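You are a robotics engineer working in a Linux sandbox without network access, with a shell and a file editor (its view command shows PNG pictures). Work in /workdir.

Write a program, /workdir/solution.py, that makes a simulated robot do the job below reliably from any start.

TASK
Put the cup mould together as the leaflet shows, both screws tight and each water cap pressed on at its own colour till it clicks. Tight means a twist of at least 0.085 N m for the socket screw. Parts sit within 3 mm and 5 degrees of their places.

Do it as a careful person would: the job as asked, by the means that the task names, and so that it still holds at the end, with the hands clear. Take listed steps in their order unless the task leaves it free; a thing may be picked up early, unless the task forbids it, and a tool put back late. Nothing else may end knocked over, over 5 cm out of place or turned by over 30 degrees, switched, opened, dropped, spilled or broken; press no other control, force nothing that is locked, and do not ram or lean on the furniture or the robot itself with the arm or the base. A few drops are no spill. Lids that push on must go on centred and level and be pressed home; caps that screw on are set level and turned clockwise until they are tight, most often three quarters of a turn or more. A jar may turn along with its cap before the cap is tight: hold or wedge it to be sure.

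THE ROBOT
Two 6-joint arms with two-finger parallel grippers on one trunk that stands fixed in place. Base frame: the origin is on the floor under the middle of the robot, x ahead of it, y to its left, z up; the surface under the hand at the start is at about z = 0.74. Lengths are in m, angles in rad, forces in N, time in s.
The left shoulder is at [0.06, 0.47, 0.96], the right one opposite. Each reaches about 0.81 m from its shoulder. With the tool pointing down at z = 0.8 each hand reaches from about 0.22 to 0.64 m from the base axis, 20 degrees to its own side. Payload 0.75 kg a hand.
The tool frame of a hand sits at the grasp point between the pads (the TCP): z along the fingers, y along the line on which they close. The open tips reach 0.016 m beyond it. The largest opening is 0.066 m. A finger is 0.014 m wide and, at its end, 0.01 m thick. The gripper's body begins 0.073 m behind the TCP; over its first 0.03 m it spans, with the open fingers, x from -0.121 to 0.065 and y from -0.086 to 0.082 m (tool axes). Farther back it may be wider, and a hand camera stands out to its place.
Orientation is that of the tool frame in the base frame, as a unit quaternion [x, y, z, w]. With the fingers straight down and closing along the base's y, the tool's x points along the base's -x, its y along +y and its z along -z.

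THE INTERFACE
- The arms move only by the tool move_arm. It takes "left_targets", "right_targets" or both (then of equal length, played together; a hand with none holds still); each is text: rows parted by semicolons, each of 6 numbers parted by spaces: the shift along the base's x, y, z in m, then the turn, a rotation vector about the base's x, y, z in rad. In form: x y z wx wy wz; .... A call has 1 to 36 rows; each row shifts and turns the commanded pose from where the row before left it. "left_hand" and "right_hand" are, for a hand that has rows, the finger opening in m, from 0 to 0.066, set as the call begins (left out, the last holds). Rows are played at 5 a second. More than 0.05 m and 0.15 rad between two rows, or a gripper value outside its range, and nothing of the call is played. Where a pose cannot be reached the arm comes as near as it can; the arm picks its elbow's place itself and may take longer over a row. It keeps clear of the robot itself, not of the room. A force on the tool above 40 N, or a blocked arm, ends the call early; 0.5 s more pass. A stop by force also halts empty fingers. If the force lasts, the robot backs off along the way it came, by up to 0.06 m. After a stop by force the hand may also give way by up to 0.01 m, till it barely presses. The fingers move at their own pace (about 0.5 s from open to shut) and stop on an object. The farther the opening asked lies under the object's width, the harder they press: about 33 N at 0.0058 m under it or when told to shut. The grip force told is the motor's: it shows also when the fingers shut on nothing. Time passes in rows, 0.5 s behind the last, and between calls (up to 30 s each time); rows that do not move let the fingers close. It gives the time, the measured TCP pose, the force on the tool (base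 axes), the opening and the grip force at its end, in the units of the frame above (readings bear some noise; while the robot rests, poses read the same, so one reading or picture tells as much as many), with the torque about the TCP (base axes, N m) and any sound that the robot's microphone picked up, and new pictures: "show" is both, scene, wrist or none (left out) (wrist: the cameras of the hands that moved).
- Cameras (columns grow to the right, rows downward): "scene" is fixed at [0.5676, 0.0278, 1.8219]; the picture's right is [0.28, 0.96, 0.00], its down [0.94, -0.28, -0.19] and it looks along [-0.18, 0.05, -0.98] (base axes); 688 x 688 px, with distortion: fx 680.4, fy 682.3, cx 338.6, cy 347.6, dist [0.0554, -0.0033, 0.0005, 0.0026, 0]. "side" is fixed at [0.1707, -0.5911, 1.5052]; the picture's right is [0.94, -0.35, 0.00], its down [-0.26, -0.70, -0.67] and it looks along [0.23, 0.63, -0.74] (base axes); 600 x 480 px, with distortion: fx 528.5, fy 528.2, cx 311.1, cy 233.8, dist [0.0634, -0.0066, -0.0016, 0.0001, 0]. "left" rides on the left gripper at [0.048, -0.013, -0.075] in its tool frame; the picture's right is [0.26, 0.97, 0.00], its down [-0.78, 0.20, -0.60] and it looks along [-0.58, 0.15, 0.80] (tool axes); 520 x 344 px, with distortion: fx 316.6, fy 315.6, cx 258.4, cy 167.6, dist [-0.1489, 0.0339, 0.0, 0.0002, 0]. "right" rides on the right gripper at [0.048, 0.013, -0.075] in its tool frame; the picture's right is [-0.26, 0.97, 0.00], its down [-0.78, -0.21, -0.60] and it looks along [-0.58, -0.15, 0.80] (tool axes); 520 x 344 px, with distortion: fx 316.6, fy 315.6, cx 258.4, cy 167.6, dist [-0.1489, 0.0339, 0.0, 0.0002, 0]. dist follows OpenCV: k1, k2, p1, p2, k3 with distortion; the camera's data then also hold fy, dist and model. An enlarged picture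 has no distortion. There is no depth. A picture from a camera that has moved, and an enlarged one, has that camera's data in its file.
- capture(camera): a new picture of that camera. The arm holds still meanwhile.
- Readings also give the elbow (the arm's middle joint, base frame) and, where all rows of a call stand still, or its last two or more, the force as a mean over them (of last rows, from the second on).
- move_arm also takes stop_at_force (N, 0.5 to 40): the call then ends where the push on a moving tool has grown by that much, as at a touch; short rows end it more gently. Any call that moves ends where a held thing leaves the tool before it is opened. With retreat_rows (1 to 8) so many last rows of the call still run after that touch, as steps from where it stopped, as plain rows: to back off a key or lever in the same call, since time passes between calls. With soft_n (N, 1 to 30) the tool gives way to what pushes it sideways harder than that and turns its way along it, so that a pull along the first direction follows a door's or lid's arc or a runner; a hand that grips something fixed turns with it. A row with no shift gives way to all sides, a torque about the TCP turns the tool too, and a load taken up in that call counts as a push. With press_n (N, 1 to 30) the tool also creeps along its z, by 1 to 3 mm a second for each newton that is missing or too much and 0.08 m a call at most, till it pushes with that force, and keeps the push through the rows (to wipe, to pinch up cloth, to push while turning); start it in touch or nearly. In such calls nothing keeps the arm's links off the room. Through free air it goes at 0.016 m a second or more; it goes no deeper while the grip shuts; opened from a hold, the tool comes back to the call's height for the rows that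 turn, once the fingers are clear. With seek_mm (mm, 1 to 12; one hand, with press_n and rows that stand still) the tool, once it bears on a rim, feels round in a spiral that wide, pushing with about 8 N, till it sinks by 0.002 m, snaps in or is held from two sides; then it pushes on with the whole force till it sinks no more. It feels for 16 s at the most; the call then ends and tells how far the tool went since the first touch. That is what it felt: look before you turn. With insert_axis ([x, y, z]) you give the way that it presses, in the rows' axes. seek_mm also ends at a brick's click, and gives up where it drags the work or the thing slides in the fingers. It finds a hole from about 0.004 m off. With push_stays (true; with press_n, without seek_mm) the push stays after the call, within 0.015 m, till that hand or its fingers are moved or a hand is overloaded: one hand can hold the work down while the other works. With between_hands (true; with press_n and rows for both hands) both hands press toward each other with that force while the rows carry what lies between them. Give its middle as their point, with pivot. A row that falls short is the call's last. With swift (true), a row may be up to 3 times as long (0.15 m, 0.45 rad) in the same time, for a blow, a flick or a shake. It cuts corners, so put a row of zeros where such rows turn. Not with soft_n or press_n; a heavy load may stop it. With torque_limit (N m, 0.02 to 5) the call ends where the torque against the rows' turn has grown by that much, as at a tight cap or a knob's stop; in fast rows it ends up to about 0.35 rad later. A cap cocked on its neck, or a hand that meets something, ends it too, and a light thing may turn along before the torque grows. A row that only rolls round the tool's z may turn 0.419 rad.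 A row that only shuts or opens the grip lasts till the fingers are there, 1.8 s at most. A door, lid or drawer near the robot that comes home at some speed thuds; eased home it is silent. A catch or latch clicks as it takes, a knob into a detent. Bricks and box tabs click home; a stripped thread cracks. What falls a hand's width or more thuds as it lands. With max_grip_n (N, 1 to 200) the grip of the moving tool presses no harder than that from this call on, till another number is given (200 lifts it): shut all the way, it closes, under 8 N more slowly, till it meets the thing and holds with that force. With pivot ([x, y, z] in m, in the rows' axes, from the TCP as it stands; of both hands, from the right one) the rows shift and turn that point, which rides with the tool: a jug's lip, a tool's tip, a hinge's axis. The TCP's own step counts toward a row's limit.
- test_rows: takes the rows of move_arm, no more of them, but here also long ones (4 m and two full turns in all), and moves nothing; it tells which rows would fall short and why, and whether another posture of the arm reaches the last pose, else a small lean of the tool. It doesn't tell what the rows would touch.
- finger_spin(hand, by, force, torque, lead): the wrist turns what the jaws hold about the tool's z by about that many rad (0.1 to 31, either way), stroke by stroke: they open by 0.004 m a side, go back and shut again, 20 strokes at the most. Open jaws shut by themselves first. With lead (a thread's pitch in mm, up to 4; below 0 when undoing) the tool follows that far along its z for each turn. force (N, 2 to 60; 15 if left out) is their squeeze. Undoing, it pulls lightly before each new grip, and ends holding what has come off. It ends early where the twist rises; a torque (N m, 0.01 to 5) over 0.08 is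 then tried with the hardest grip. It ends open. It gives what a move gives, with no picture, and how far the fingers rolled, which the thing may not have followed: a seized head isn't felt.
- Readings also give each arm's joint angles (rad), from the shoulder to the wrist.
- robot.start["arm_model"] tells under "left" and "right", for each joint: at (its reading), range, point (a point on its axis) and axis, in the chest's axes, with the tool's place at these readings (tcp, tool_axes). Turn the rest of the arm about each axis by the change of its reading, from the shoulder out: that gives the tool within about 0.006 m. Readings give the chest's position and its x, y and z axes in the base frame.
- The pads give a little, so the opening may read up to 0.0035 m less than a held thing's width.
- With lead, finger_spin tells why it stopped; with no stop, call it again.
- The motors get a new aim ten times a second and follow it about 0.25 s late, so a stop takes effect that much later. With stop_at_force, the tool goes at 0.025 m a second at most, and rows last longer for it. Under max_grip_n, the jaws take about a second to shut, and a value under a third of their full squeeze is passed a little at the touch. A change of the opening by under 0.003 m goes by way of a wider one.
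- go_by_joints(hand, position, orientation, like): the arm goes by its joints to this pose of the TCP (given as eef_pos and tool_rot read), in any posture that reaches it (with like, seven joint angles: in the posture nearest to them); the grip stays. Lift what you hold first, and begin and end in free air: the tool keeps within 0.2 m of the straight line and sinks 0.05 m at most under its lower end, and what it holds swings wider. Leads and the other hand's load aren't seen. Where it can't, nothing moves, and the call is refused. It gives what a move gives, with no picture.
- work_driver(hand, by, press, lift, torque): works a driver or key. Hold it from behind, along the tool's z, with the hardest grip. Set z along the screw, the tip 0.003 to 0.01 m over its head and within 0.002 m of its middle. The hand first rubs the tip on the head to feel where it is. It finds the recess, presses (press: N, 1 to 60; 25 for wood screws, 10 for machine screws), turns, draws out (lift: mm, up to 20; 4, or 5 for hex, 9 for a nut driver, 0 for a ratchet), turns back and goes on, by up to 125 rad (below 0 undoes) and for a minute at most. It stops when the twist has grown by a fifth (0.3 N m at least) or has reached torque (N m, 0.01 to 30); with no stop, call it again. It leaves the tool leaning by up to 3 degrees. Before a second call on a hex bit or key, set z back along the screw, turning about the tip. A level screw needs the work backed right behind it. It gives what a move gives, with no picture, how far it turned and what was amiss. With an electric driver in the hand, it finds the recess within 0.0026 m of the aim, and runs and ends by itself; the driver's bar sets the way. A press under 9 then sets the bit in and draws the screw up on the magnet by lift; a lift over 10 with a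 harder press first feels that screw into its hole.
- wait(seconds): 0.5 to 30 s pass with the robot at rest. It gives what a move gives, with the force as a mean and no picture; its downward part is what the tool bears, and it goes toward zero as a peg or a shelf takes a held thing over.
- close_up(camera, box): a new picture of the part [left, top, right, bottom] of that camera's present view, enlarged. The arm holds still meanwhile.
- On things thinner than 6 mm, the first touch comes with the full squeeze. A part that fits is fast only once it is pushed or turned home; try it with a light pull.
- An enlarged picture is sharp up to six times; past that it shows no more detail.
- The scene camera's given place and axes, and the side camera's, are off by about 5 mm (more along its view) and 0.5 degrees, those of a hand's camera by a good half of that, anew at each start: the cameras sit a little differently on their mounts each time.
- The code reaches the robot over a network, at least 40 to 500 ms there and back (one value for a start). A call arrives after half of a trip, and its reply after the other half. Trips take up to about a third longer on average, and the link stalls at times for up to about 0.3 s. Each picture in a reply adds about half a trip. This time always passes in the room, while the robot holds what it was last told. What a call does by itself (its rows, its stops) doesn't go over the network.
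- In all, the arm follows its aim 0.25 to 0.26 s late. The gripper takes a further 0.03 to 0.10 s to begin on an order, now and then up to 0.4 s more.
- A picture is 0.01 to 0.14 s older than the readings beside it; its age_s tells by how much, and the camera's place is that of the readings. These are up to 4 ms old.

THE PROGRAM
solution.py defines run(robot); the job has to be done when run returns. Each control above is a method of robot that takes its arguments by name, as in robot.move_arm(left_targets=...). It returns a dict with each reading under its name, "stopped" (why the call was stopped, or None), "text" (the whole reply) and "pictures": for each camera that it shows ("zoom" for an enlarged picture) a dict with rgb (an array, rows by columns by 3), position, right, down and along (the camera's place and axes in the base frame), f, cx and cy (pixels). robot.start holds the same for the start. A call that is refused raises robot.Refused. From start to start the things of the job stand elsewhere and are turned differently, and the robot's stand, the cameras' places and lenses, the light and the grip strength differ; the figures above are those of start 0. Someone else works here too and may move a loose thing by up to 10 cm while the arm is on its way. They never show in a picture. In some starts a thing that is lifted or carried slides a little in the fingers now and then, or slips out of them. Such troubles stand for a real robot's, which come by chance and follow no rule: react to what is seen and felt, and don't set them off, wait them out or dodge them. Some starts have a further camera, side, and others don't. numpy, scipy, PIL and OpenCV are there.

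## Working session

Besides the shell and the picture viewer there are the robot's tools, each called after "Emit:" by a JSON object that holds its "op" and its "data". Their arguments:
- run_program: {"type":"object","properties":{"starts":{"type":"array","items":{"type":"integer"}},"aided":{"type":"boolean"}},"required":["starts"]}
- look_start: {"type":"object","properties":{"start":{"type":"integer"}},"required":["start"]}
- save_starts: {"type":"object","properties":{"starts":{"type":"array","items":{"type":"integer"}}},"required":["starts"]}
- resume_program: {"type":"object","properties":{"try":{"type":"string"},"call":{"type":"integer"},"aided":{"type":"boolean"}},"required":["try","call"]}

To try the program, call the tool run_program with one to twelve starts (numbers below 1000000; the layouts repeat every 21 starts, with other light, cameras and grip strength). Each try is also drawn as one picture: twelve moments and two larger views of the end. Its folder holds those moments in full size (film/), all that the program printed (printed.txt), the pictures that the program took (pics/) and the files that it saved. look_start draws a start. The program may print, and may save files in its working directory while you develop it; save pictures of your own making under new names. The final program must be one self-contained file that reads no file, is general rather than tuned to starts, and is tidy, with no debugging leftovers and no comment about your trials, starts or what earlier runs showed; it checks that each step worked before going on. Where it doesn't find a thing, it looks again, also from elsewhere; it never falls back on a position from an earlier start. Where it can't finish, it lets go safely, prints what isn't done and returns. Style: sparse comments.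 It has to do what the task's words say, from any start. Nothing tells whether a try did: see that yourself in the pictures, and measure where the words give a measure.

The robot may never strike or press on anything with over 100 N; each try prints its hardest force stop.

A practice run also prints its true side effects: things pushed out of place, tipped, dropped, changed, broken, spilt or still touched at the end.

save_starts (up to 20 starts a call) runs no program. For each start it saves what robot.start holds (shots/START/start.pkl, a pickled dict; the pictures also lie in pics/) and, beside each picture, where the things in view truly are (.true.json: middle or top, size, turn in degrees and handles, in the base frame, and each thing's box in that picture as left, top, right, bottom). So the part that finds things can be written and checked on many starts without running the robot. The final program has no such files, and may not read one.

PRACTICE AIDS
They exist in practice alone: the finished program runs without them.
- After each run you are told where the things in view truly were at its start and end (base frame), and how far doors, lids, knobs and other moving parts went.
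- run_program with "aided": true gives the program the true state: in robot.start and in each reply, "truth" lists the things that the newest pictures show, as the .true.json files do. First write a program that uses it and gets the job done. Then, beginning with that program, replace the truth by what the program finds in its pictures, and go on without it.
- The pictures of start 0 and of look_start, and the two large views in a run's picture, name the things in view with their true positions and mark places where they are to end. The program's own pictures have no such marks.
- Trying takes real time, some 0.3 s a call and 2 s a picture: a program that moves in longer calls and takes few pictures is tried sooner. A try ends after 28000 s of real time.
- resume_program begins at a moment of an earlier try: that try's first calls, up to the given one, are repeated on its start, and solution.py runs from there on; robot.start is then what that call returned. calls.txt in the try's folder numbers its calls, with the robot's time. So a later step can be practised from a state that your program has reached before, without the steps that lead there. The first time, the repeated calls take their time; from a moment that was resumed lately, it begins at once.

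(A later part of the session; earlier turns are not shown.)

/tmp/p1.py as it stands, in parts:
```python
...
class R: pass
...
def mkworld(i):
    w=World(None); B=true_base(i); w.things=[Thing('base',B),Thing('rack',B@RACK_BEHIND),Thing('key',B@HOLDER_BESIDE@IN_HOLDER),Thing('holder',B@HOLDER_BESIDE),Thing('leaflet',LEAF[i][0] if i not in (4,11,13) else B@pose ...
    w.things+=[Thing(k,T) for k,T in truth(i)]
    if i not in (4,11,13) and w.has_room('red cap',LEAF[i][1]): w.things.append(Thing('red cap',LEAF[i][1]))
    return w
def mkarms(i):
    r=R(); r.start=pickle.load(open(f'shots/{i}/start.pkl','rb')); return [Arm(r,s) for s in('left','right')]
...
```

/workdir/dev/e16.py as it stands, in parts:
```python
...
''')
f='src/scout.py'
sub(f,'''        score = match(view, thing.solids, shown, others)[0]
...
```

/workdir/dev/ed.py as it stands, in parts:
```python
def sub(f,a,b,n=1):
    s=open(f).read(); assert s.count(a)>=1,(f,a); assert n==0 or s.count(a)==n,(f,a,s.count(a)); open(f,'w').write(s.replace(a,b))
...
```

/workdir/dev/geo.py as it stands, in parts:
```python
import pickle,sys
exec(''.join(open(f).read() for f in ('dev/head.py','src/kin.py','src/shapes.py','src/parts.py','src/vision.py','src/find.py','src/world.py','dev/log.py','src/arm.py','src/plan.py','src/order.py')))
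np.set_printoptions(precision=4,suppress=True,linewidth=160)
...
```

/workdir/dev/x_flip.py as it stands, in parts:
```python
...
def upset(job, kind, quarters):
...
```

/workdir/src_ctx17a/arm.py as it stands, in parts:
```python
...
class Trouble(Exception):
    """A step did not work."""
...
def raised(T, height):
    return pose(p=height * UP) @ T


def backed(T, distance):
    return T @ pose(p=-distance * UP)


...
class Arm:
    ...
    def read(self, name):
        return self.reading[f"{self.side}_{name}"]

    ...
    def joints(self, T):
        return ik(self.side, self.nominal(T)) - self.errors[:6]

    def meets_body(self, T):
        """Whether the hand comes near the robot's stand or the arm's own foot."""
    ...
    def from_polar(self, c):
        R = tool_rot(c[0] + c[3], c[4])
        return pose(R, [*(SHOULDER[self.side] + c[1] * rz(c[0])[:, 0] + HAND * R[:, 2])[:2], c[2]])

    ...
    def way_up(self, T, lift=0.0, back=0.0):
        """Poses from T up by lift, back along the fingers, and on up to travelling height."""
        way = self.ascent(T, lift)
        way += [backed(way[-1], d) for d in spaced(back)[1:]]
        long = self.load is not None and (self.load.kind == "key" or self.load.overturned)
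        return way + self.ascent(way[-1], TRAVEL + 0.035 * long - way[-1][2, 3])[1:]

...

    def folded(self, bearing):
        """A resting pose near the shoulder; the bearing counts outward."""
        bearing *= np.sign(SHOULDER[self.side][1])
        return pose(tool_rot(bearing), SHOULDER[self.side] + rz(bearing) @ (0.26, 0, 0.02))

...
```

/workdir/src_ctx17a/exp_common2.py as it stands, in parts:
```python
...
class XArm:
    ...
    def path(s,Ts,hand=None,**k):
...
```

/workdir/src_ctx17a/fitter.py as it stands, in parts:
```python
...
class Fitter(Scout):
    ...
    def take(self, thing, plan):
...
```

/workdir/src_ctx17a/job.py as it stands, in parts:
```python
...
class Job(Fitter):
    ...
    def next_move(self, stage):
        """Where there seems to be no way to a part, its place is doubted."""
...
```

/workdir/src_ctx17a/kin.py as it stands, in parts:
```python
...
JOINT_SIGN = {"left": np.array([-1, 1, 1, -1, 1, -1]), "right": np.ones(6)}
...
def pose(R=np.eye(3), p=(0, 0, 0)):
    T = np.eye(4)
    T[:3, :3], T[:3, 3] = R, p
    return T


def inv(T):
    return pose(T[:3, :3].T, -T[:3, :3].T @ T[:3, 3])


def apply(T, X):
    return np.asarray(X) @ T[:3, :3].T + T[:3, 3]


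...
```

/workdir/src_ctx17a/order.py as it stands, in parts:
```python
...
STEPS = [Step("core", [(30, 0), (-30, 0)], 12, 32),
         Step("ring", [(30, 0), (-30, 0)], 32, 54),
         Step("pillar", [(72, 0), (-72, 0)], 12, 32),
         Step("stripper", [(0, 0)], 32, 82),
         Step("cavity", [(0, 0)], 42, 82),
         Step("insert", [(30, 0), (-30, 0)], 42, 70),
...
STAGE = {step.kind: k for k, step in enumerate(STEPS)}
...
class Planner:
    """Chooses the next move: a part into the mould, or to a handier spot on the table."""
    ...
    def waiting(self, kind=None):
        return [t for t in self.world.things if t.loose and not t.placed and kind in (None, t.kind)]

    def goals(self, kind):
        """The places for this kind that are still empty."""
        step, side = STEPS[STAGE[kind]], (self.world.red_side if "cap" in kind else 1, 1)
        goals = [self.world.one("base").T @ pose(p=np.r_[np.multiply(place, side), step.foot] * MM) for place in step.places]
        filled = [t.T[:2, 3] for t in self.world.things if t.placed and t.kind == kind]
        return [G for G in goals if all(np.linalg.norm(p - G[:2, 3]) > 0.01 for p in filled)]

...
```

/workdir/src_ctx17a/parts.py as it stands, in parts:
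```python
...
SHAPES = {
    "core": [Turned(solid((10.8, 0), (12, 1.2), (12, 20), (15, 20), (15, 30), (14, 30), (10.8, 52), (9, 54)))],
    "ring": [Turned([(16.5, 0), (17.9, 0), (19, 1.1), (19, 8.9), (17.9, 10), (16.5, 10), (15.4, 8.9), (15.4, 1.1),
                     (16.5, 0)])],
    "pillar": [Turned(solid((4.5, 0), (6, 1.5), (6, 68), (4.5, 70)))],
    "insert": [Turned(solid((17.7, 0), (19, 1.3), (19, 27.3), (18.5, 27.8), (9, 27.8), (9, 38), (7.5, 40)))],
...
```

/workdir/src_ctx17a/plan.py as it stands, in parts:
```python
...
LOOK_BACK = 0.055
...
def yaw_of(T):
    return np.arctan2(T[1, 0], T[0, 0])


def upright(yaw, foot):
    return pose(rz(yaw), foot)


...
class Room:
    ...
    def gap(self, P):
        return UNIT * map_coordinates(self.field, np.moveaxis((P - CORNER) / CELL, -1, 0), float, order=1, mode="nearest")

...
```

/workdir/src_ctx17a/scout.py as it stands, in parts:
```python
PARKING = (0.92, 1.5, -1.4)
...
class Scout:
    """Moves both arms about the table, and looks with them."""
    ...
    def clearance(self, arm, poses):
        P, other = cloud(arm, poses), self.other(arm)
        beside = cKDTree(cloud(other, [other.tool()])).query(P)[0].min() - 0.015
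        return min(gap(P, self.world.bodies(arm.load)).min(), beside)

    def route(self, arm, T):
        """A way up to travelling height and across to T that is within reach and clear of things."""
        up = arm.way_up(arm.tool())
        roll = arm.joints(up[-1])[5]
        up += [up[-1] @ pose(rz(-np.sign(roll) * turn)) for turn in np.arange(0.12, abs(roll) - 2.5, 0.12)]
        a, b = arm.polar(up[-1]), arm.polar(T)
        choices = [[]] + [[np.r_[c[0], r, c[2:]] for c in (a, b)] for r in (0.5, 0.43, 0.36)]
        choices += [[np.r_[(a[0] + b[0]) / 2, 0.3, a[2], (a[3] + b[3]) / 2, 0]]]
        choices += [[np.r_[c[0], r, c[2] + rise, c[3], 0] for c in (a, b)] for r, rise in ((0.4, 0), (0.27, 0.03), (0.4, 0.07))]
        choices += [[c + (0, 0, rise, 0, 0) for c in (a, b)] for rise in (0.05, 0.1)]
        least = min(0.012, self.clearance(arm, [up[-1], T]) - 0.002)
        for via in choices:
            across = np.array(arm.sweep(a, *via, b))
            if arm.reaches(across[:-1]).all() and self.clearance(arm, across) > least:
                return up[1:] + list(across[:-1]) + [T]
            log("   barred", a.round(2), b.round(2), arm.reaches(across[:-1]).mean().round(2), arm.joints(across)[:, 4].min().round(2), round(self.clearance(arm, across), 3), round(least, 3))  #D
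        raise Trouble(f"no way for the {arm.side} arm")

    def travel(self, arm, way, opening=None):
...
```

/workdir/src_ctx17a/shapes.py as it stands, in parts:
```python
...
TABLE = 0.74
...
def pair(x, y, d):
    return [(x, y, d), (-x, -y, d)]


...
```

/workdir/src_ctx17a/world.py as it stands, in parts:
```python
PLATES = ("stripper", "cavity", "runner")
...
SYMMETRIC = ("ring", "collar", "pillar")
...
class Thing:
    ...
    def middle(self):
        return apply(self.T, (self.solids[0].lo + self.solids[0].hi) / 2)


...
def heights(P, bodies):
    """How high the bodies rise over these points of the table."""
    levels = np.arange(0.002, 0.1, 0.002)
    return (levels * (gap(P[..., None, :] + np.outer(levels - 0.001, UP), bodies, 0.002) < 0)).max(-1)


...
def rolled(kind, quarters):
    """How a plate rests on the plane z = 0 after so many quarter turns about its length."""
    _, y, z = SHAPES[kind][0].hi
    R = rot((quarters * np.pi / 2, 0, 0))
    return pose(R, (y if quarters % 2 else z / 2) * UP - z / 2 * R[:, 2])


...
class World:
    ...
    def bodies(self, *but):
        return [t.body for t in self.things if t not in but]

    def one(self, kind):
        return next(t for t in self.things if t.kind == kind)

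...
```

```bash
cd /workdir; sed -n 120,404p src/world.py; cat src/kin.py | sed -n 1,98p
```

```text
        return red > 0.2 and red > 0.72 * warm
    if kind == "blue cap":
        return warm < -0.12
    if kind == "stripper":
        return warm < -0.04
    if kind in ("core", "collar"):
        return warm > 0.1 and red < 0.72 * warm
    return -0.08 < warm < (0.45 if kind == "ring" else 0.2)


class World:
    """What stands where. Its frame is the base frame, but for the scene camera's error along the table."""

    def __init__(self, robot):
        self.robot = robot
        self.things = []
        self.corrections = {}
        self.upset, self.not_there, self.lost, self.on_mould = set(), [], [], True
        self.red_side = self.old_edges = None

    def bodies(self, *but):
        return [t.body for t in self.things if t not in but]

    def one(self, kind):
        return next(t for t in self.things if t.kind == kind)

    def top(self):
        """The plate that lies uppermost in the mould, or the base."""
        return max((t for t in self.things if t.kind == "base" or t.placed and t.kind in PLATES), key=lambda t: t.T[2, 3])

    def missing(self):
        return [k for k, n in COUNT.items() if sum(t.kind == k for t in self.things) < n]

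    def picture(self, camera, box=None, white=None):
        if box is None:
            view = View(self.robot.capture(camera=camera)["pictures"][camera])
        else:
            view = View(self.robot.close_up(camera=camera, box=[int(b) for b in box])["pictures"]["zoom"])
        view.T = self.corrections.get(camera, np.eye(4)) @ view.T
        view.white = table_colour(view) if white is None else white
        return view

    def enlarge(self, camera, whole, uv, size):
        size = min(int(size), whole.w)
        extent = np.array([size, size * whole.h // whole.w])
        corner = np.clip(uv - extent / 2, 0, (whole.w, whole.h) - extent).astype(int)
        return self.picture(camera, [*corner, *(corner + extent)], whole.white)

    def mould_view(self, camera, whole, base):
        points = np.vstack([apply(base @ pose(p=(0, y, z)), SHAPES["base"][1].skin) for y, z in ((0, 0.06), (0.09, 0))])
        uv = whole.project(points)
        size = (np.ptp(uv, axis=0) * (1, whole.w / whole.h)).max()
        return self.enlarge(camera, whole, (uv.min(0) + uv.max(0)) / 2, size + 16)

    def tiles(self, camera, whole):
        """Enlarged pictures that cover the table."""
        uv = plan_view(whole, 0.02, 0.02)[0][2:-2, 3:-3].reshape(-1, 2)
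        uv = uv[whole.within(uv)]
        size = int(whole.w * 0.00062 / pixel_size(whole, self.one("base").middle))
        extent = np.array([size, size * whole.h // whole.w])
        counts = np.maximum(np.ceil((np.ptp(uv, axis=0) - 30) / (extent - 30)), 1).astype(int)
        us, vs = (np.linspace(a, b, n) for a, b, n in zip(uv.min(0) + extent / 2, uv.max(0) - extent / 2, counts))
        return [self.enlarge(camera, whole, np.array([u, v]), size) for u in us for v in vs
                if (np.abs(uv - (u, v)) < extent / 2 - 15).all(1).sum() > 6]

    def find_fixtures(self, camera):
        whole = self.picture(camera)
        for guess in flat_search(whole, SHAPES["base"][0], 3):
            view = self.mould_view(camera, whole, guess)
            share, seen = max((pose_of(view, [(SHAPES["base"], guess @ turn)]) for turn in (np.eye(4), HALF_TURN)),
                              key=first)
            if share > 0.55:
                break
        else:
            raise Trouble("the mould's base is not in sight")
        both = pose_of(view, [(SHAPES["base"], seen), (SHAPES["rack"], seen @ RACK_BEHIND)])
        if both[0] > 0.85 * share:
            seen = both[1]
        eye = view.T[:3, 3]
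        place = eye + (seen[:3, 3] - eye) * (TABLE - eye[2]) / (seen[2, 3] - eye[2])
        base = pose(rz(np.arctan2(seen[1, 0], seen[0, 0])), place)
        self.corrections[camera] = base @ inv(seen)
        for v in (whole, view):
            v.T = self.corrections[camera] @ v.T
        warm = tint(view, view.project(apply(base, [[(s * (NIPPLE[0] + 10) * MM, NIPPLE[1] * MM, 0.012) for s in (1, -1)]])))[0]
        self.red_side = 1 if warm[0, 0] > warm[0, 1] else -1
        self.things = [Thing("base", base), Thing("leaflet", find_leaflet(whole, base))]
        tiles = self.tiles(camera, whole)
        self.old_edges = [cv2.dilate(view.edges(), np.ones((3, 3))) > 0.4 for view in tiles]
        self.find_fixture(tiles, "rack", [base @ RACK_BEHIND, *flat_search(whole, SHAPES["rack"][0], 2)])
        self.find_key(whole, tiles)
        return whole, tiles

    def find_fixture(self, views, kind, guesses):
        score, T = max((self.try_fit(views, kind, T @ turn) for T in guesses for turn in (np.eye(4), HALF_TURN)), key=first)
        self.things.append(Thing(kind, T))
        log(kind, round(score, 2), ((inv(self.one("base").T) @ T)[:2, 3] * 1e3).round(1), np.degrees(np.arctan2(T[1, 0], T[0, 0])).round())  #D

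    def find_key(self, whole, tiles):
        base, handle = self.one("base").T, find_handle(whole)
        self.things = [t for t in self.things if t.kind not in ("key", "holder")]
        under = pose(base[:3, :3], handle[:3, 3])
        self.find_fixture(tiles, "key", [base @ HOLDER_BESIDE @ IN_HOLDER, handle @ IN_HOLDER])
        self.find_fixture(tiles, "holder", [base @ HOLDER_BESIDE, under, under @ pose(rz(np.pi / 2))])

    def try_fit(self, views, kind, T, others=()):
        """A score for such a thing near T, and the pose in which it fits best."""
        thing, others = Thing(kind, T), [*self.bodies(), *others]
        view = clearest(views, thing.middle)
        thing.T = slide(view, thing.solids, T, others)
        if kind in PLATES and kind in self.upset:
            thing.T = true_face(view, kind, thing.T, others)
        return self.score(view, thing, others), thing.T

    def score(self, view, thing, others):
        score, sight, colour = match(view, thing.solids, thing.T, others)
        score *= min(1.0, 0.5 + sight)
        if not thing.loose or score < 0.15:
            return score
        if not colour_fits(thing.kind, *colour):
            return 0.0
        errors = sum(np.linalg.norm(t.middle - thing.middle) < 0.008 and t.T[:3, 2] @ thing.T[:3, 2] > 0.8 for t in self.not_there)
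        if not self.expected(thing.kind, thing.T):
            score *= 0.7 if thing.round and thing.level > TABLE + 0.008 else min(1.0, 0.25 + 0.85 * novelty(view, thing, others))
        return score - 0.12 * errors

    def expected(self, kind, T):
        """Whether T is a place in the rack, or the one in which such a part was last known."""
        places = [t.T[:3, 3] for t in self.lost if t.kind == kind] + list(self.rack_holes()) * (kind == "pillar")
        return T[2, 2] > 0.9 and any(np.linalg.norm(p - T[:3, 3]) < 0.003 for p in places)

    def taken(self, kind, T):
        return any(t.kind == kind and np.linalg.norm(t.middle - Thing(kind, T).middle) < 0.008 for t in self.things)

    def has_room(self, kind, T):
        P = np.vstack([Thing(kind, T).middle, apply(T, SHAPES[kind][0].skin)])
        return not self.taken(kind, T) and (self.expected(kind, T) or gap(P, self.bodies()).min() > -0.0025)

    def rack_holes(self):
        rack = self.one("rack")
        return apply(rack.T, [(x, y, 0.004) for x, y, d in rack.solids[0].holes if d > 0.012])

    def accept(self, views, guesses, others=()):
        """Takes in the best of the guesses, (kind, pose) pairs, for the things that are missing."""
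        fits = [(*self.try_fit(views, kind, T, others), kind) for kind, T in guesses]
        for score, T, kind in sorted(fits, key=lambda f: -f[0]):
            if score > LIKELY and kind in self.missing() and self.has_room(kind, T):
                thing = Thing(kind, T)
                if self.score(clearest(views, thing.middle), thing, [*self.bodies(), *others]) > LIKELY:
                    self.things.append(thing)
                    log("   found", kind, round(score, 2), T[:3, 3], T[:3, 2].round(2))  #D

    def strange_spots(self, views, others):
        """Places on the table near which a picture shows edges that no known thing explains."""
        spots = np.array([(x, y, TABLE) for x in np.arange(*AREA[:, 0], 0.04) for y in np.arange(*AREA[:, 1], 0.04)])
        strange, around = {}, grid((X, 0.04, 0.01), (Y, 0.04, 0.01))
        for view in views:
            edges = (view.edges() > 0.56) & (distances(view, [*self.bodies(), *others]) > 6)
            strange[view] = cv2.distanceTransform((~edges).astype(np.uint8), cv2.DIST_L2, 3)
        for spot in spots:
            view = clearest(views, spot + 0.01 * UP)
            uv, reach = view.project(spot + 0.01 * UP), 0.036 / pixel_size(view, spot)
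            if reach > 20 and view.within(uv, -reach / 2) and view.sample(uv[None, None], strange[view])[0, 0] < reach:
                if on_table(view, view.project(spot + around)[None]).mean() > 0.2:
                    yield spot

    def postures(self, kind):
        """How such a part may stand or, once it has been upset, lie on a level face."""
        rests = SHAPES[kind][0].rests() if kind in self.upset else []
        lying = [pose(rz(a)) @ T for T in rests if T[2, 2] > -0.9 for a in np.arange(24) * np.pi / 12]
        return [np.eye(4), *lying, *(T for T in rests if T[2, 2] < -0.9 and kind not in SYMMETRIC)]

    def guesses(self, views, kind, spots, others):
        postures, out = self.postures(kind), []
        found = [cell_search(clearest(views, p + 0.015 * UP), SHAPES[kind], pose(p=p) @ T, 0.02) for p in spots for T in postures]
        for score, T in sorted(found, key=lambda f: -f[0]):
            if score > 0.35 and len(out) < 12 + len(postures) and self.has_room(kind, T):
                if all(np.linalg.norm((T - U)[:3, 3]) > 0.004 + 0.006 * (T[2, 2] < 0.9) or T[:3, 2] @ U[:3, 2] < 0.8 for U in out):
                    out.append(T)
        scores = [self.score(clearest(views, T[:3, 3]), Thing(kind, T), [*self.bodies(), *others]) + 0.1 * (1 - k / len(out))
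                  for k, T in enumerate(out)]
        return [(kind, out[k]) for k in np.argsort(scores)[::-1][:6 if len(postures) == 1 else 10]]

    def plate_guesses(self, view, kind):
        """A plate lies flat or, once it has been upset, on other things or on its side."""
        plate = SHAPES[kind][0]
        flat, (x, y, z) = flat_search(view, plate, 4), plate.hi / MM
        if kind not in self.upset:
            return flat
        on_side = [T @ rolled(kind, 1) for T in flat_search(view, slab(2 * x, z, 0, 2 * y), 3)]
        return flat + [bedded(plate, T, self.bodies()) for T in flat] + on_side

    def decks(self):
        """Places on the mould where a part may have been left."""
        top, spots = self.top(), apply(self.one("base").T, grid((X, 0.12, 0.04), (Y, 0.04, 0.04)) + 0.012 * UP)
        return [*spots, *apply(top.T, grid((X, 0.08, 0.04), (Y, 0.01, 0.01)) + top.solids[0].hi[2] * UP)]

    def find_parts(self, whole, views, others=()):
        """Looks for the parts that are missing, on the table, in the rack and, if need be, on the mould."""
        likely = [(t.kind, t.T) for t in self.lost] + [("pillar", pose(p=p)) for p in self.rack_holes()]
        for group in (PLATES, [k for k in COUNT if k not in (*PLATES, "screw")], ["screw"]):
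            known = 0
            while known < len(self.things) and (kinds := [k for k in self.missing() if k in group]):
                known = len(self.things)
                if group is PLATES:
                    guesses = [(k, T) for k in kinds for T in self.plate_guesses(whole, k)]
                else:
                    spots = [*self.strange_spots(views, others), *(self.decks() if self.on_mould else ())]
                    guesses = [g for k in kinds for g in self.guesses(views, k, spots, others)]
                    log("   spots", len(spots))  #D
                self.accept(views, guesses + [g for g in likely if g[0] in kinds], others)

    def best_posture(self, thing, looks):
        """The score and the pose with which a part fits best in all these pictures, each with the fingers in it."""
        kind, solids, others = thing.kind, thing.solids, self.bodies(thing)
        for view, hand in looks:
            view.discount(view.project(scene_outline(view, [*others, hand], [], 2)[:, :3]), 10)

        def fit(T, half, step, slack, rise):
            shifts = grid((X, half, step), (Y, half, step), (UP, half * rise, step))
            scores = sum(shift_scores(view, outline(view, solids, T, (), 10, -1e4), T, shifts, slack) for view, _ in looks)
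            return scores.max(), pose(p=shifts[scores.argmax()]) @ T

        def refine(T, leaning):
            middle = Thing(kind, T).middle
            axes = T[:3, :2].T if leaning else [UP]
            spins = (motion(np.r_[0, 0, 0, spin], middle) for spin in grid(*[(axis, 0.121, 0.06) for axis in axes]))
            T = max((fit(spin @ T, 0.0031, 0.001, 4, leaning) for spin in spins), key=first)[1]
            for view, hand in looks * leaning:
                T = align(view, [(solids, T)], [*others, hand], middle, [0.001] * 3 + [0.03] * 3, (4, 3, 2))[0] @ T
            fits = [(view, Thing(kind, slide(view, solids, T, [*others, hand], 4)), [*others, hand]) for view, hand in looks]
            scores = sorted(self.score(*f) for f in fits)
            return np.mean(scores + scores[1:] * 2) * (not leaning or leans(solids, T, others)), T

        spot, found = pose(p=[*thing.middle[:2], thing.level]), [(0, thing.T)]
        holes = [p for p in self.rack_holes() if kind == "pillar" and np.hypot(*(p - thing.middle)[:2]) < 0.06]
        wedged = [pose(R, p + 0.022 * UP - 0.006 * R[:, 2]) for p in holes for R in tilts(45, 6)]
        for leaning, half, poses in ((0, 0.03, spot @ self.postures(kind)), (1, 0.0031, wedged), (1, 0.03, spot @ aslant(kind))):
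            if max(found, key=first)[0] < 0.42:
                rough = [fit(T, half, 0.003, 10, leaning * min(0.018 / half, 1)) for T in poses]
                found += [refine(T, leaning) for _, T in sorted(rough, key=first)[-12:]]
        log("   postures", [(round(float(s), 2), *T[:3, 2].round(1).tolist()) for s, T in sorted(found, key=first)[::-1][:5]])  #D
        return max(found, key=first)

    def revise(self, whole, views, others=()):
        """Forgets the loose parts that do not show where they should, and looks for those that are missing."""
        for thing in [t for t in self.things if t.loose and not t.placed]:
            view, rest = clearest(views, thing.middle), [*self.bodies(thing), *others]
            if view.within(view.project(thing.middle), 10) and pixel_size(view, thing.middle) < 0.0013:
                T = slide(view, thing.solids, thing.T, rest)
                score, sight, _ = match(view, thing.solids, T, rest)
                log("   still there", thing.kind, round(score, 2), round(sight, 2), ((T - thing.T)[:2, 3] * 1e3).round(1))  #D
                if sight > 0.75 and score < 0.25:
                    self.things.remove(thing)
                elif sight > 0.75 and score > 0.6 and np.linalg.norm((T - thing.T)[:3, 3]) > 0.003:
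                    thing.T = T
        if self.missing():
            log("   looking for", self.missing())  #D
            self.find_parts(whole, views, others)
            log("   missing", self.missing())  #D

    def changes(self, views):
        """The places where the scene camera shows most edges that it did not show at first, off the known parts."""
        amount, spots = 0, []
        for view, old in zip(views, self.old_edges):
            new = (view.edges() > 0.52) & ~old & (distances(view, [t.body for t in self.things if t.loose]) > 5)
            uv, x, y = plan_view(view, 0.015, 0.004)
            amount = np.maximum(amount, view.sample(uv, cv2.GaussianBlur(np.float32(new), (0, 0), 14)) * view.within(uv))
        while amount.max() > 0.03 and len(spots) < 3:
            j, i = np.unravel_index(amount.argmax(), amount.shape)
            spots.append(np.array([x[i], y[j], TABLE]))
            log("   change", spots[-1], amount.max().round(3))  #D
            cv2.circle(amount, (int(i), int(j)), 15, 0, -1)
        return spots

    def look_again(self, camera):
        """Revises what stands where; gives the places that have changed."""
        whole = self.picture(camera)
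        tiles = self.tiles(camera, whole)
        self.revise(whole, tiles)
        return self.changes(tiles)

    def look_with_hand(self, view, own_fingers):
        view.white = table_colour(view, [own_fingers, *self.bodies()])
        self.revise(view, [view], [own_fingers])

UP = np.array([0.0, 0.0, 1.0])
SHOULDER = {"left": np.array([0.06, 0.47, 0.96]), "right": np.array([0.06, -0.47, 0.96])}
JOINT_SIGN = {"left": np.array([-1, 1, 1, -1, 1, -1]), "right": np.ones(6)}
ELBOW = np.array([0.05955, 0.0, 0.3])
FOREARM, HAND = 0.3, 0.1997


def first(pair):
    return pair[0]


def rot(v):
    return Rotation.from_rotvec(np.asarray(v, float)).as_matrix()


def rotvec(R):
    return Rotation.from_matrix(R).as_rotvec()


def rz(a):
    c, s = np.cos(a), np.sin(a)
    return np.array([[c, -s, 0], [s, c, 0], [0, 0, 1.0]])


def ry(a):
    c, s = np.cos(a), np.sin(a)
    return np.array([[c, 0, s], [0, 1.0, 0], [-s, 0, c]])


def pose(R=np.eye(3), p=(0, 0, 0)):
    T = np.eye(4)
    T[:3, :3], T[:3, 3] = R, p
    return T


def inv(T):
    return pose(T[:3, :3].T, -T[:3, :3].T @ T[:3, 3])


def apply(T, X):
    return np.asarray(X) @ T[:3, :3].T + T[:3, 3]


def apply_each(poses, X):
    return X @ np.swapaxes(poses[..., :3, :3], -1, -2) + poses[..., None, :3, 3]


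def wrap(a):
    return (a + np.pi) % (2 * np.pi) - np.pi


def chain(side, q):
    """Tool pose, and a point on and the direction of each joint axis."""
    p, R = SHOULDER[side], np.eye(3)
    points, axes = [], []
    links = (None, ELBOW, FOREARM * UP, None, None, HAND * UP)
    for j, link in enumerate(links):
        pitch = j in (1, 2, 4)
        points.append(p)
        axes.append(R[:, 1 if pitch else 2])
        R = R @ (ry if pitch else rz)(q[j])
        if link is not None:
            p = p + R @ link
    return pose(R, p), np.array(points), np.array(axes)


def fk(side, q):
    return chain(side, q)[0]


def jacobian(side, q):
    T, points, axes = chain(side, q)
    return np.vstack([np.cross(axes, T[:3, 3] - points).T, axes.T])


def wrist(side, T):
    return T[..., :3, 3] - HAND * T[..., :3, 2] - SHOULDER[side]


def ik(side, T):
    """The joint angles for a pose, or for each in an array of poses."""
    x, y, z = np.moveaxis(wrist(side, T), -1, 0)
    upper, bend = np.linalg.norm(ELBOW), np.arctan2(ELBOW[0], ELBOW[2])
    e = np.arccos(np.clip((x * x + y * y + z * z - upper ** 2 - FOREARM ** 2) / (2 * upper * FOREARM), -1, 1))
    q0 = np.arctan2(y, x)
    q1 = np.arctan2(np.hypot(x, y), z) - np.arctan2(FOREARM * np.sin(e), upper + FOREARM * np.cos(e)) - bend
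    q2 = e + bend
    c0, s0, c, s = np.cos(q0), np.sin(q0), np.cos(q1 + q2), np.sin(q1 + q2)
    forearm = np.array([(c0 * c, s0 * c, -s), (-s0, c0, 0 * c), (c0 * s, s0 * s, c)])
    M = np.einsum("ij...,...jk->ik...", forearm, T[..., :3, :3])
    return np.stack([q0, q1, q2, np.arctan2(M[1, 2], M[0, 2]), np.arccos(np.clip(M[2, 2], -1, 1)),
                     np.arctan2(M[2, 1], -M[2, 0])], -1)


def tool_rot(heading, lean=0.0):
    """Fingers down, the hand camera looking toward heading, the fingers leaning out that way."""
    return rz(heading) @ ry(np.pi - lean)
```

```bash
cd /workdir; cat > /tmp/e2.py <<'EOF'
import sys; sys.path.insert(0,'dev')
from ed import *
sub('src/arm.py','''    def folded(self, bearing):''','''    def swing(self, *stations):
        """Poses along which each joint turns evenly from one of these poses to the next."""
        qs, pace = [self.joints(T) for T in stations], (0.06, 0.06, 0.08, 0.1, 0.1, 0.12)
        return [self.tool(q) for a, b in zip(qs, qs[1:]) for q in np.linspace(a, b, 2 + int(np.abs((b - a) / pace).max()))[1:]]

    def folded(self, bearing):''')
sub('src/scout.py','''        return min(gap(P, self.world.bodies(arm.load)).min(), beside)
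''','''        return min(gap(P, self.world.bodies(arm.load)).min(), P[:, 2].min() - TABLE, beside)
''')
sub('src/scout.py','''        raise Trouble(f"no way for the {arm.side} arm")
''','''        easy = [[arm.from_polar(np.r_[c[0], r, c[2] + rise, np.clip(c[3], -2, 2), 0]) for c in (a, b)]
                for r, rise in ((0.36, 0.04), (0.27, 0.05), (0.42, 0.08))]
        for via in [[], *(part for pair in easy for part in (pair[:1], pair[1:], pair))]:
            across = np.array(arm.swing(up[-1], *via, T))
            if not arm.meets_body(across[:-1]).any() and self.clearance(arm, across) > least:
                log("NOTE swing", len(via))  #D
                return up[1:] + list(across)
        raise Trouble(f"no way for the {arm.side} arm")
''')
EOF
python3 /tmp/e2.py; cat dev/geo.py | head -30
cat > dev/mc.py <<'EOF'
exec(open('dev/p1.py').read().split("if __name__")[0])
NOTES=[]
def log(*a):
    if str(a[0]).startswith('NOTE'): NOTES.append(' '.join(map(str,a)))
def setq(a,T,width=None):
    a.reading=dict(a.reading); a.reading[a.side+'_joint angles']=np.insert(a.joints(T)*JOINT_SIGN[a.side],2,0)
def scenario(seed,kinds=None):
    rng=np.random.default_rng(seed); i=int(rng.integers(21))
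    arms=mkarms(i); w=mkworld(i); w.red_side=1; B=w.one('base').T; P=Planner(w,arms)
    stage=STAGE[rng.choice(kinds)] if kinds else int(rng.choice([0,0,1,1,2,2,3,4,5,5,6,7,7,7,8,9,11]))
    for st in STEPS[:stage]:
        for G in P.goals(st.kind):
            ts=P.waiting(st.kind)
            if not ts: w.things.append(Thing(st.kind,G)); ts=w.things[-1:]
            ts[0].T=G; ts[0].placed=True
    kind=STEPS[stage].kind; ts=P.waiting(kind); G=P.goals(kind)
    if len(ts)==2: ts[1].T=G[1]; ts[1].placed=True
    for t in P.waiting():
        if t.kind!=kind: P.times[t]=99
        if t.kind=='screw' and kind!='screw': w.things.remove(t)
    t=ts[0]; w.upset.add(kind); w.things.remove(t)
    for _ in range(300):
        s=rng.choice([rng.random(),1.0]); p=t.T[:3,3]*(1-s)+G[0][:3,3]*s+rng.normal(0,0.05,3); p[2]=TABLE
        if kind in PLATES:
            T=upright(yaw_of(B)+rng.normal(0,0.25+0.6*(1-s)),p)
            if rng.random()<0.25: T=T@rolled(kind,2)
        else:
            rests=SHAPES[kind][0].rests(); R=rests[rng.integers(len(rests))] if rng.random()<0.8 else np.eye(4)
            if kind in SYMMETRIC and R[2,2]<-0.9: R=np.eye(4)
            T=upright(rng.random()*6.283,p)@R; T[:2,3]+=p[:2]-Thing(kind,T).middle[:2]
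            lv=heights(p,w.bodies()); T[2,3]+=lv
        if gap(apply(T,SHAPES[kind][0].skin),w.bodies()).min()>-0.0005 and p[0]>0.27: break
    t.T=T; w.things.append(t)
    return i,w,arms,P,stage,t,B
def run(seed,kinds=None):
    i,w,arms,P,stage,t,B=scenario(seed,kinds); t0=time.time(); NOTES.clear()
    sc=Scout.__new__(Scout); sc.world,sc.arms,sc.out=w,arms,[]
    for a in arms: setq(a,a.folded(PARKING[0]))
    out=[f'{seed} L{i} {t.kind} at {((inv(B)@pose(p=t.middle))[:3,3]*1e3).round()} abs {t.middle[:2].round(2)} up {(inv(B)@t.T)[:3,2].round(1)}']; res='LOOP'
    try:
        for n in range(6):
            m=P.next_move(stage); p=m.plan; a=p.arm; th=m.thing
            out.append(f'{th.kind}:{a.side[0]}{np.degrees(p.hold.lean):.0f}/{p.take.cost:.0f}/{p.put.cost:.0f}'+'F'*m.final)
            tool=th.T@p.take.turn@p.hold.tool
            sc.route(a,a.way_up(backed(tool,LOOK_BACK),0,p.take.back-LOOK_BACK)[-1])
            a.load,a.hold,a.grip=th,p.hold,inv(p.hold.tool); setq(a,a.way_up(tool,*p.take.way)[-1])
            tool=m.goal@p.put.turn@p.hold.tool
            sc.route(a,a.way_up(raised(tool,max(p.put.way[0],0.02) if m.final else 0.016))[-1])
            th.T=m.goal@p.put.turn; a.load=None; setq(a,a.way_up(tool,0,p.put.back)[-1]); sc.route(a,a.folded(PARKING[0])); setq(a,a.folded(PARKING[0]))
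            if m.final: res='ok'; break
    except Trouble as e: res='FAIL '+str(e)
    print(res,'|',' '.join(out),NOTES or '',round(time.time()-t0),flush=True)
if __name__=='__main__' and sys.argv[0].endswith('mc.py'):
    kinds=sys.argv[3].split(',') if len(sys.argv)>3 else None
    for s in (range(int(sys.argv[1]),int(sys.argv[2])) if ',' not in sys.argv[1] else map(int,sys.argv[1].strip(',').split(','))): run(s,kinds)
EOF
export OMP_NUM_THREADS=1 OPENBLAS_NUM_THREADS=1; (timeout 240 python3 dev/mc.py 0 100 > my/mc_a.txt 2>&1 &); timeout 240 python3 dev/mc.py 100 200 > my/mc_b.txt 2>&1; cat my/mc_a.txt my/mc_b.txt | cut -c1-200
```

```text
import pickle,sys
exec(''.join(open(f).read() for f in ('dev/head.py','src/kin.py','src/shapes.py','src/parts.py','src/vision.py','src/find.py','src/world.py','dev/log.py','src/arm.py','src/plan.py','src/order.py')))
np.set_printoptions(precision=4,suppress=True,linewidth=160)
def fitgen(view,solids,T,basis,others=(),reaches=(12,8,5,3,2,2,2)):
    for reach in reaches:
        E=outline(view,solids,T,others,3); uv,n=pixels_and_normals(view,E,T); d,w=nearest_edges(view,uv,n,reach)
        def mv(x): return pose(rot(x[3:])@T[:3,:3],T[:3,3]+x[:3])
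        J=np.stack([((pixels_and_normals(view,E,mv(np.eye(6)[b]*1e-5))[0]-uv)*n).sum(1)/1e-5 for b in basis],1)
        x=np.zeros(len(basis))
        for it in range(5):
            ww=w/(1+((d-J@x)/(reach/4))**2); x=np.linalg.lstsq(J*np.sqrt(ww)[:,None],d*np.sqrt(ww),rcond=None)[0]
        X=np.zeros(6); X[list(basis)]=x; T=mv(X)
    return T
def coarse(view,solids,T,R=60,others=()):
    E=outline(view,solids,T,others,4); uv,n=pixels_and_normals(view,E,T)
    gx=cv2.Sobel(view.img,-1,1,0)/8; gy=cv2.Sobel(view.img,-1,0,1)/8
    S=np.zeros((2*R+1,2*R+1)); maps={}
    for (u,v),m in zip(uv.round().astype(int),n):
        b=int(round(np.arctan2(m[1],m[0])/np.pi*8))%8
        if b not in maps:
            c,s=np.cos(b*np.pi/8),np.sin(b*np.pi/8); r=np.maximum(np.linalg.norm(gx*c+gy*s,axis=2)-np.linalg.norm(gx*s-gy*c,axis=2),0)
            maps[b]=np.pad(cv2.GaussianBlur(r/(r+6),(0,0),1.5),R)
        S+=maps[b][v:v+2*R+1,u:u+2*R+1]
    j,i=np.unravel_index(S.argmax(),S.shape)
    return np.array([i-R,j-R])
def shift_plane(view,T,duv):
    p=T[:3,3]; J=np.stack([(view.project(p+e*1e-4)-view.project(p))/1e-4 for e in np.eye(3)[:2]],1)
    return pose(T[:3,:3],p+np.r_[np.linalg.solve(J,duv),0])
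def draw(view,items,scale=1,crop=None,others=()):
    im=cv2.resize(view.rgb,None,fx=scale,fy=scale,interpolation=cv2.INTER_CUBIC)
Traceback (most recent call last):
  File "/workdir/dev/mc.py", line 55, in <module>
    for s in (range(int(sys.argv[1]),int(sys.argv[2])) if ',' not in sys.argv[1] else map(int,sys.argv[1].strip(',').split(','))): run(s,kinds)
                                                                                                                                   ~~~^^^^^^^^^
  File "/workdir/dev/mc.py", line 37, in run
    sc=Scout.__new__(Scout); sc.world,sc.arms,sc.out=w,arms,[]
       ^^^^^
NameError: name 'Scout' is not defined
Traceback (most recent call last):
  File "/workdir/dev/mc.py", line 55, in <module>
    for s in (range(int(sys.argv[1]),int(sys.argv[2])) if ',' not in sys.argv[1] else map(int,sys.argv[1].strip(',').split(','))): run(s,kinds)
                                                                                                                                   ~~~^^^^^^^^^
  File "/workdir/dev/mc.py", line 37, in run
    sc=Scout.__new__(Scout); sc.world,sc.arms,sc.out=w,arms,[]
       ^^^^^
NameError: name 'Scout' is not defined
```

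```bash
cd /workdir; sed -i "1a exec(open('src/scout.py').read())" dev/mc.py; export OMP_NUM_THREADS=1 OPENBLAS_NUM_THREADS=1; (timeout 240 python3 dev/mc.py 0 100 > my/mc_a.txt 2>&1 &); timeout 240 python3 dev/mc.py 100 200 > my/mc_b.txt 2>&1; cat my/mc_a.txt my/mc_b.txt | cut -c1-200
```

```text
ok | 0 L17 runner at [-254.  124.    7.] abs [0.58 0.28] up [0. 0. 1.] runner:l15/1/4F  1
ok | 1 L9 insert at [45.  2. 89.] abs [ 0.46 -0.01] up [-1.  -0.2  0. ] insert:l29/1/9F  1
ok | 2 L17 pillar at [-37. 148.  61.] abs [0.61 0.07] up [0. 0. 1.] pillar:l29/0/1F  1
ok | 3 L17 core at [ 234. -101.   27.] abs [ 0.36 -0.2 ] up [ 0. -0. -1.] core:l-120/1/1 core:l54/0/6F  10
ok | 4 L15 blue cap at [-167. -132.   11.] abs [0.33 0.15] up [0.4 0.9 0. ] blue cap:l54/4/2F  1
FAIL no way to reach the screw | 5 L14 screw at [115.  13.  24.] abs [ 0.47 -0.14] up [ 0.  0. -1.]  30
ok | 6 L9 insert at [84.  9. 90.] abs [ 0.47 -0.05] up [ 0. -0. -1.] insert:l-120/2/1 insert:l50/1/10F  7
ok | 7 L19 runner at [-174.   58.    7.] abs [0.52 0.2 ] up [0. 0. 1.] runner:l15/40/4F  0
ok | 8 L15 pillar at [185. -16.   6.] abs [ 0.44 -0.21] up [-0.7 -0.7  0. ] pillar:r54/2/2F  1
ok | 9 L8 bush at [-208.  144.   13.] abs [0.65 0.24] up [0. 0. 1.] bush:l22/0/7F  0
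ok | 10 L16 blue cap at [-71. -74.  14.] abs [0.39 0.1 ] up [-0. -0. -1.] blue cap:l-132/2/1 blue cap:l54/0/3F  7
ok | 11 L2 ring at [ 45. -26.  51.] abs [ 0.38 -0.11] up [-0.7  0.7  0. ] ring:l54/22/7F  1
ok | 12 L12 pillar at [102. -30.  47.] abs [ 0.43 -0.12] up [0. 0. 1.] pillar:r0/0/0F  1
ok | 13 L18 bush at [-84. -90.  13.] abs [0.42 0.21] up [0. 0. 1.] bush:l8/0/7F  0
ok | 14 L3 bush at [ 149. -174.   12.] abs [ 0.29 -0.17] up [ 1.  -0.2  0. ] bush:r54/8/9F  0
ok | 15 L19 screw at [41.  3. 88.] abs [ 0.46 -0.01] up [-0.8 -0.6  0.1] screw:l-45/9/0 screw:l22/1/2F  3
ok | 16 L11 insert at [-61.  52.  32.] abs [0.51 0.14] up [0. 0. 1.] insert:l8/0/9F  1
ok | 17 L15 bush at [204.  80.  13.] abs [ 0.54 -0.22] up [-0.  0. -1.] bush:r-132/2/1 bush:r50/1/9F  11
ok | 18 L18 stripper at [-291. -149.    5.] abs [0.36 0.42] up [-0. -0. -1.] stripper:l45/3/0 stripper:l36/0/1 stripper:l8/1/5F  3
ok | 19 L12 cavity at [-225.  -27.   14.] abs [0.43 0.2 ] up [-0. -0. -1.] cavity:l45/2/1 cavity:l-45/1/0 cavity:l22/2/1F  5
ok | 20 L18 pillar at [66. -3. 38.] abs [0.51 0.06] up [-0.3  0.9  0. ] pillar:l-96/4/1 pillar:l54/3/1F  14
FAIL no way to reach the screw | 21 L6 screw at [ 27. 130.  38.] abs [0.59 0.05] up [ 0. -0. -1.] red cap:l0/0/0  75
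ok | 22 L16 stripper at [-320.  -66.    5.] abs [0.39 0.35] up [0. 0. 1.] stripper:l8/1/6F  0
FAIL no way to reach the screw | 23 L0 screw at [26. 53. 24.] abs [0.51 0.  ] up [-0. -0. -1.]  30
ok | 24 L8 pillar at [89. -9. 67.] abs [ 0.5  -0.06] up [0. 0. 1.] pillar:r15/0/0F  1
ok | 25 L10 ring at [110.  82.   5.] abs [ 0.54 -0.23] up [0. 0. 1.] ring:r0/1/6F  1
ok | 26 L18 insert at [160.  70.  19.] abs [ 0.58 -0.03] up [-0.9  0.5  0. ] insert:r-132/2/0 insert:r46/1/10F  5
ok | 27 L0 screw at [117.  -6.  24.] abs [ 0.45 -0.09] up [0. 0. 1.] screw:r15/1/1F  1
ok | 28 L13 bush at [-34. -15.  94.] abs [0.49 0.16] up [-0.9 -0.2  0.4] bush:l8/2/7F  0
ok | 29 L19 core at [ 37. -54.  39.] abs [ 0.41 -0.01] up [ 0.  0. -1.] core:l-132/1/2 core:l54/0/6F  12
ok | 30 L2 pillar at [76. 90. 35.] abs [ 0.5  -0.15] up [0. 0. 1.] pillar:r0/0/0F  1
ok | 31 L11 collar at [-60.  89.   6.] abs [0.55 0.14] up [0. 0. 1.] collar:l0/2/4F  1
ok | 32 L18 ring at [ 57. -30.  37.] abs [0.48 0.07] up [0. 0. 1.] ring:l15/3/5F  1
ok | 33 L18 cavity at [-290.  -77.   14.] abs [0.43 0.42] up [0. 0. 1.] cavity:l0/1/0F  0
ok | 34 L1 core at [32. 30. 59.] abs [ 0.49 -0.05] up [0. 0. 1.] core:l29/0/5F  1
ok | 35 L2 pillar at [102.  21.  47.] abs [ 0.43 -0.17] up [0. 0. 1.] pillar:r0/0/0F  1
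FAIL no way to reach the ring | 36 L8 ring at [-11.  97.   5.] abs [0.61 0.04] up [0. 0. 1.]  1
ok | 37 L3 screw at [-16.  76.  12.] abs [ 0.54 -0.  ] up [0. 0. 1.] screw:r29/4/2F  1
ok | 38 L5 insert at [312.  50.  20.] abs [ 0.56 -0.13] up [0. 0. 1.] insert:r54/1/11F  1
Traceback (most recent call last):
  File "/workdir/dev/mc.py", line 56, in <module>
    for s in (range(int(sys.argv[1]),int(sys.argv[2])) if ',' not in sys.argv[1] else map(int,sys.argv[1].strip(',').split(','))): run(s,kinds)
                                                                                                                                   ~~~^^^^^^^^^
  File "/workdir/dev/mc.py", line 37, in run
    i,w,arms,P,stage,t,B=scenario(seed,kinds); t0=time.time(); NOTES.clear()
                         ~~~~~~~~^^^^^^^^^^^^
  File "/workdir/dev/mc.py", line 10, in scenario
    arms=mkarms(i); w=mkworld(i); w.red_side=1; B=w.one('base').T; P=Planner(w,arms)
  File "<string>", line 11, in mkarms
FileNotFoundError: [Errno 2] No such file or directory: 'shots/20/start.pkl'
ok | 100 L16 bush at [34.  7. 94.] abs [ 0.47 -0.  ] up [0.5 0.8 0.4] bush:r-48/17/1 bush:r22/1/8F  7
ok | 101 L6 blue cap at [-126.   38.   25.] abs [0.5  0.21] up [0. 0. 1.] blue cap:l8/1/1F  1
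ok | 102 L9 ring at [ 88. -19.  37.] abs [ 0.44 -0.06] up [0. 0. 1.] ring:r15/1/5F  1
ok | 103 L11 pillar at [137. -78.  35.] abs [ 0.38 -0.06] up [0. 0. 1.] pillar:l15/0/0F  1
ok | 104 L14 bush at [44.  2. 97.] abs [ 0.46 -0.06] up [0. 0. 1.] bush:l29/0/7F  1
ok | 105 L5 runner at [-222.  105.    7.] abs [0.62 0.4 ] up [-0. -0. -1.] runner:l36/2/0 runner:l-36/2/1 runner:l0/1/4F  4
ok | 106 L11 blue cap at [-205.   11.   11.] abs [0.47 0.28] up [-0.9  0.4  0. ] blue cap:l46/1/3F  1
FAIL no way to reach the screw | 107 L2 screw at [132. 106.  12.] abs [ 0.52 -0.2 ] up [-0. -0. -1.]  24
ok | 108 L0 bush at [-147.  -31.   13.] abs [0.43 0.18] up [-0. -0. -1.] bush:l-132/2/1 bush:l54/1/9F  7
ok | 109 L11 insert at [ 30. -79.  20.] abs [0.38 0.05] up [-0.  0. -1.] insert:l-132/1/0 insert:l54/1/10F  8
ok | 110 L12 collar at [ -8.  -0. 102.] abs [ 0.46 -0.01] up [0. 0. 1.] collar:l22/0/4F  0
ok | 111 L9 ring at [129. 103.   5.] abs [ 0.56 -0.1 ] up [0. 0. 1.] ring:r15/1/5F  0
ok | 112 L4 core at [77. 11. 59.] abs [ 0.47 -0.1 ] up [0. 0. 1.] core:r8/0/5F  0
ok | 113 L6 core at [ -19. -112.   15.] abs [0.35 0.1 ] up [-0.9  0.5  0. ] core:l50/2/6F  1
ok | 114 L3 screw at [-68. 126.  30.] abs [0.59 0.05] up [ 0.1 -1.   0.1] screw:l63/6/2 screw:l36/1/2F  3
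ok | 115 L13 screw at [54. 19. 88.] abs [0.53 0.08] up [-0.2  1.   0.1] screw:l108/7/2 screw:l41/1/1 screw:l15/0/2F  33
LOOP | 116 L4 ring at [ 69. -77.  19.] abs [ 0.38 -0.09] up [ 0.3 -1.   0. ] insert:l0/0/0 insert:l0/0/0 insert:l0/0/0 insert:l0/0/0 insert:l0/0/0 insert:l0/0/0  14
ok | 117 L2 bush at [202.  50.  13.] abs [ 0.46 -0.27] up [ 0.  0. -1.] bush:r-132/2/1 bush:r54/1/9F  19
ok | 118 L8 collar at [   3. -107.    6.] abs [0.4  0.03] up [0. 0. 1.] collar:l22/1/4F  1
ok | 119 L8 blue cap at [ -58. -117.   11.] abs [0.39 0.09] up [-0.5  0.9  0. ] blue cap:l54/5/2F  0
ok | 120 L6 bush at [68. 75. 13.] abs [0.53 0.01] up [ 0.  0. -1.] bush:r-132/3/1 bush:r46/4/8F  28
ok | 121 L5 runner at [-311.   82.    7.] abs [0.59 0.49] up [0. 0. 1.] runner:l0/1/4F  0
FAIL no way to reach the bush | 122 L18 bush at [51. 52. 25.] abs [0.56 0.08] up [ 0. -0. -1.]  1
ok | 123 L0 screw at [38. 19. 96.] abs [ 0.48 -0.01] up [0. 0. 1.] screw:l22/0/2F  1
FAIL no way to reach the screw | 124 L18 screw at [ 16. -42.  24.] abs [0.47 0.11] up [-0.  0. -1.] red cap:l0/0/0  55
ok | 125 L9 bush at [ 76. -99.  10.] abs [ 0.36 -0.05] up [-0.9 -0.2  0.4] bush:l22/4/7F  1
ok | 126 L6 core at [191. -19.  15.] abs [ 0.44 -0.11] up [-0.9  0.4  0. ] core:r96/3/0 core:r50/2/6F  14
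ok | 127 L10 core at [302. 123.  27.] abs [ 0.58 -0.42] up [0. 0. 1.] core:r8/1/5F  1
FAIL no way to reach the screw | 128 L14 screw at [-19.  45.  24.] abs [ 0.51 -0.  ] up [0. 0. 1.]  3
ok | 129 L11 stripper at [-254. -153.    5.] abs [0.31 0.33] up [0. 0. 1.] stripper:l0/2/5F  0
ok | 130 L15 cavity at [-300. -118.   14.] abs [0.34 0.28] up [0. 0. 1.] cavity:l22/2/1F  0
ok | 131 L9 runner at [-344.   60.    7.] abs [0.52 0.37] up [0. 0. 1.] runner:l15/1/4F  0
ok | 132 L17 ring at [ 69. -91.   5.] abs [ 0.37 -0.04] up [0. 0. 1.] ring:l15/1/5F  1
ok | 133 L10 blue cap at [-203.  -70.   13.] abs [0.39 0.08] up [0. 0. 1.] blue cap:l15/0/1F  1
```

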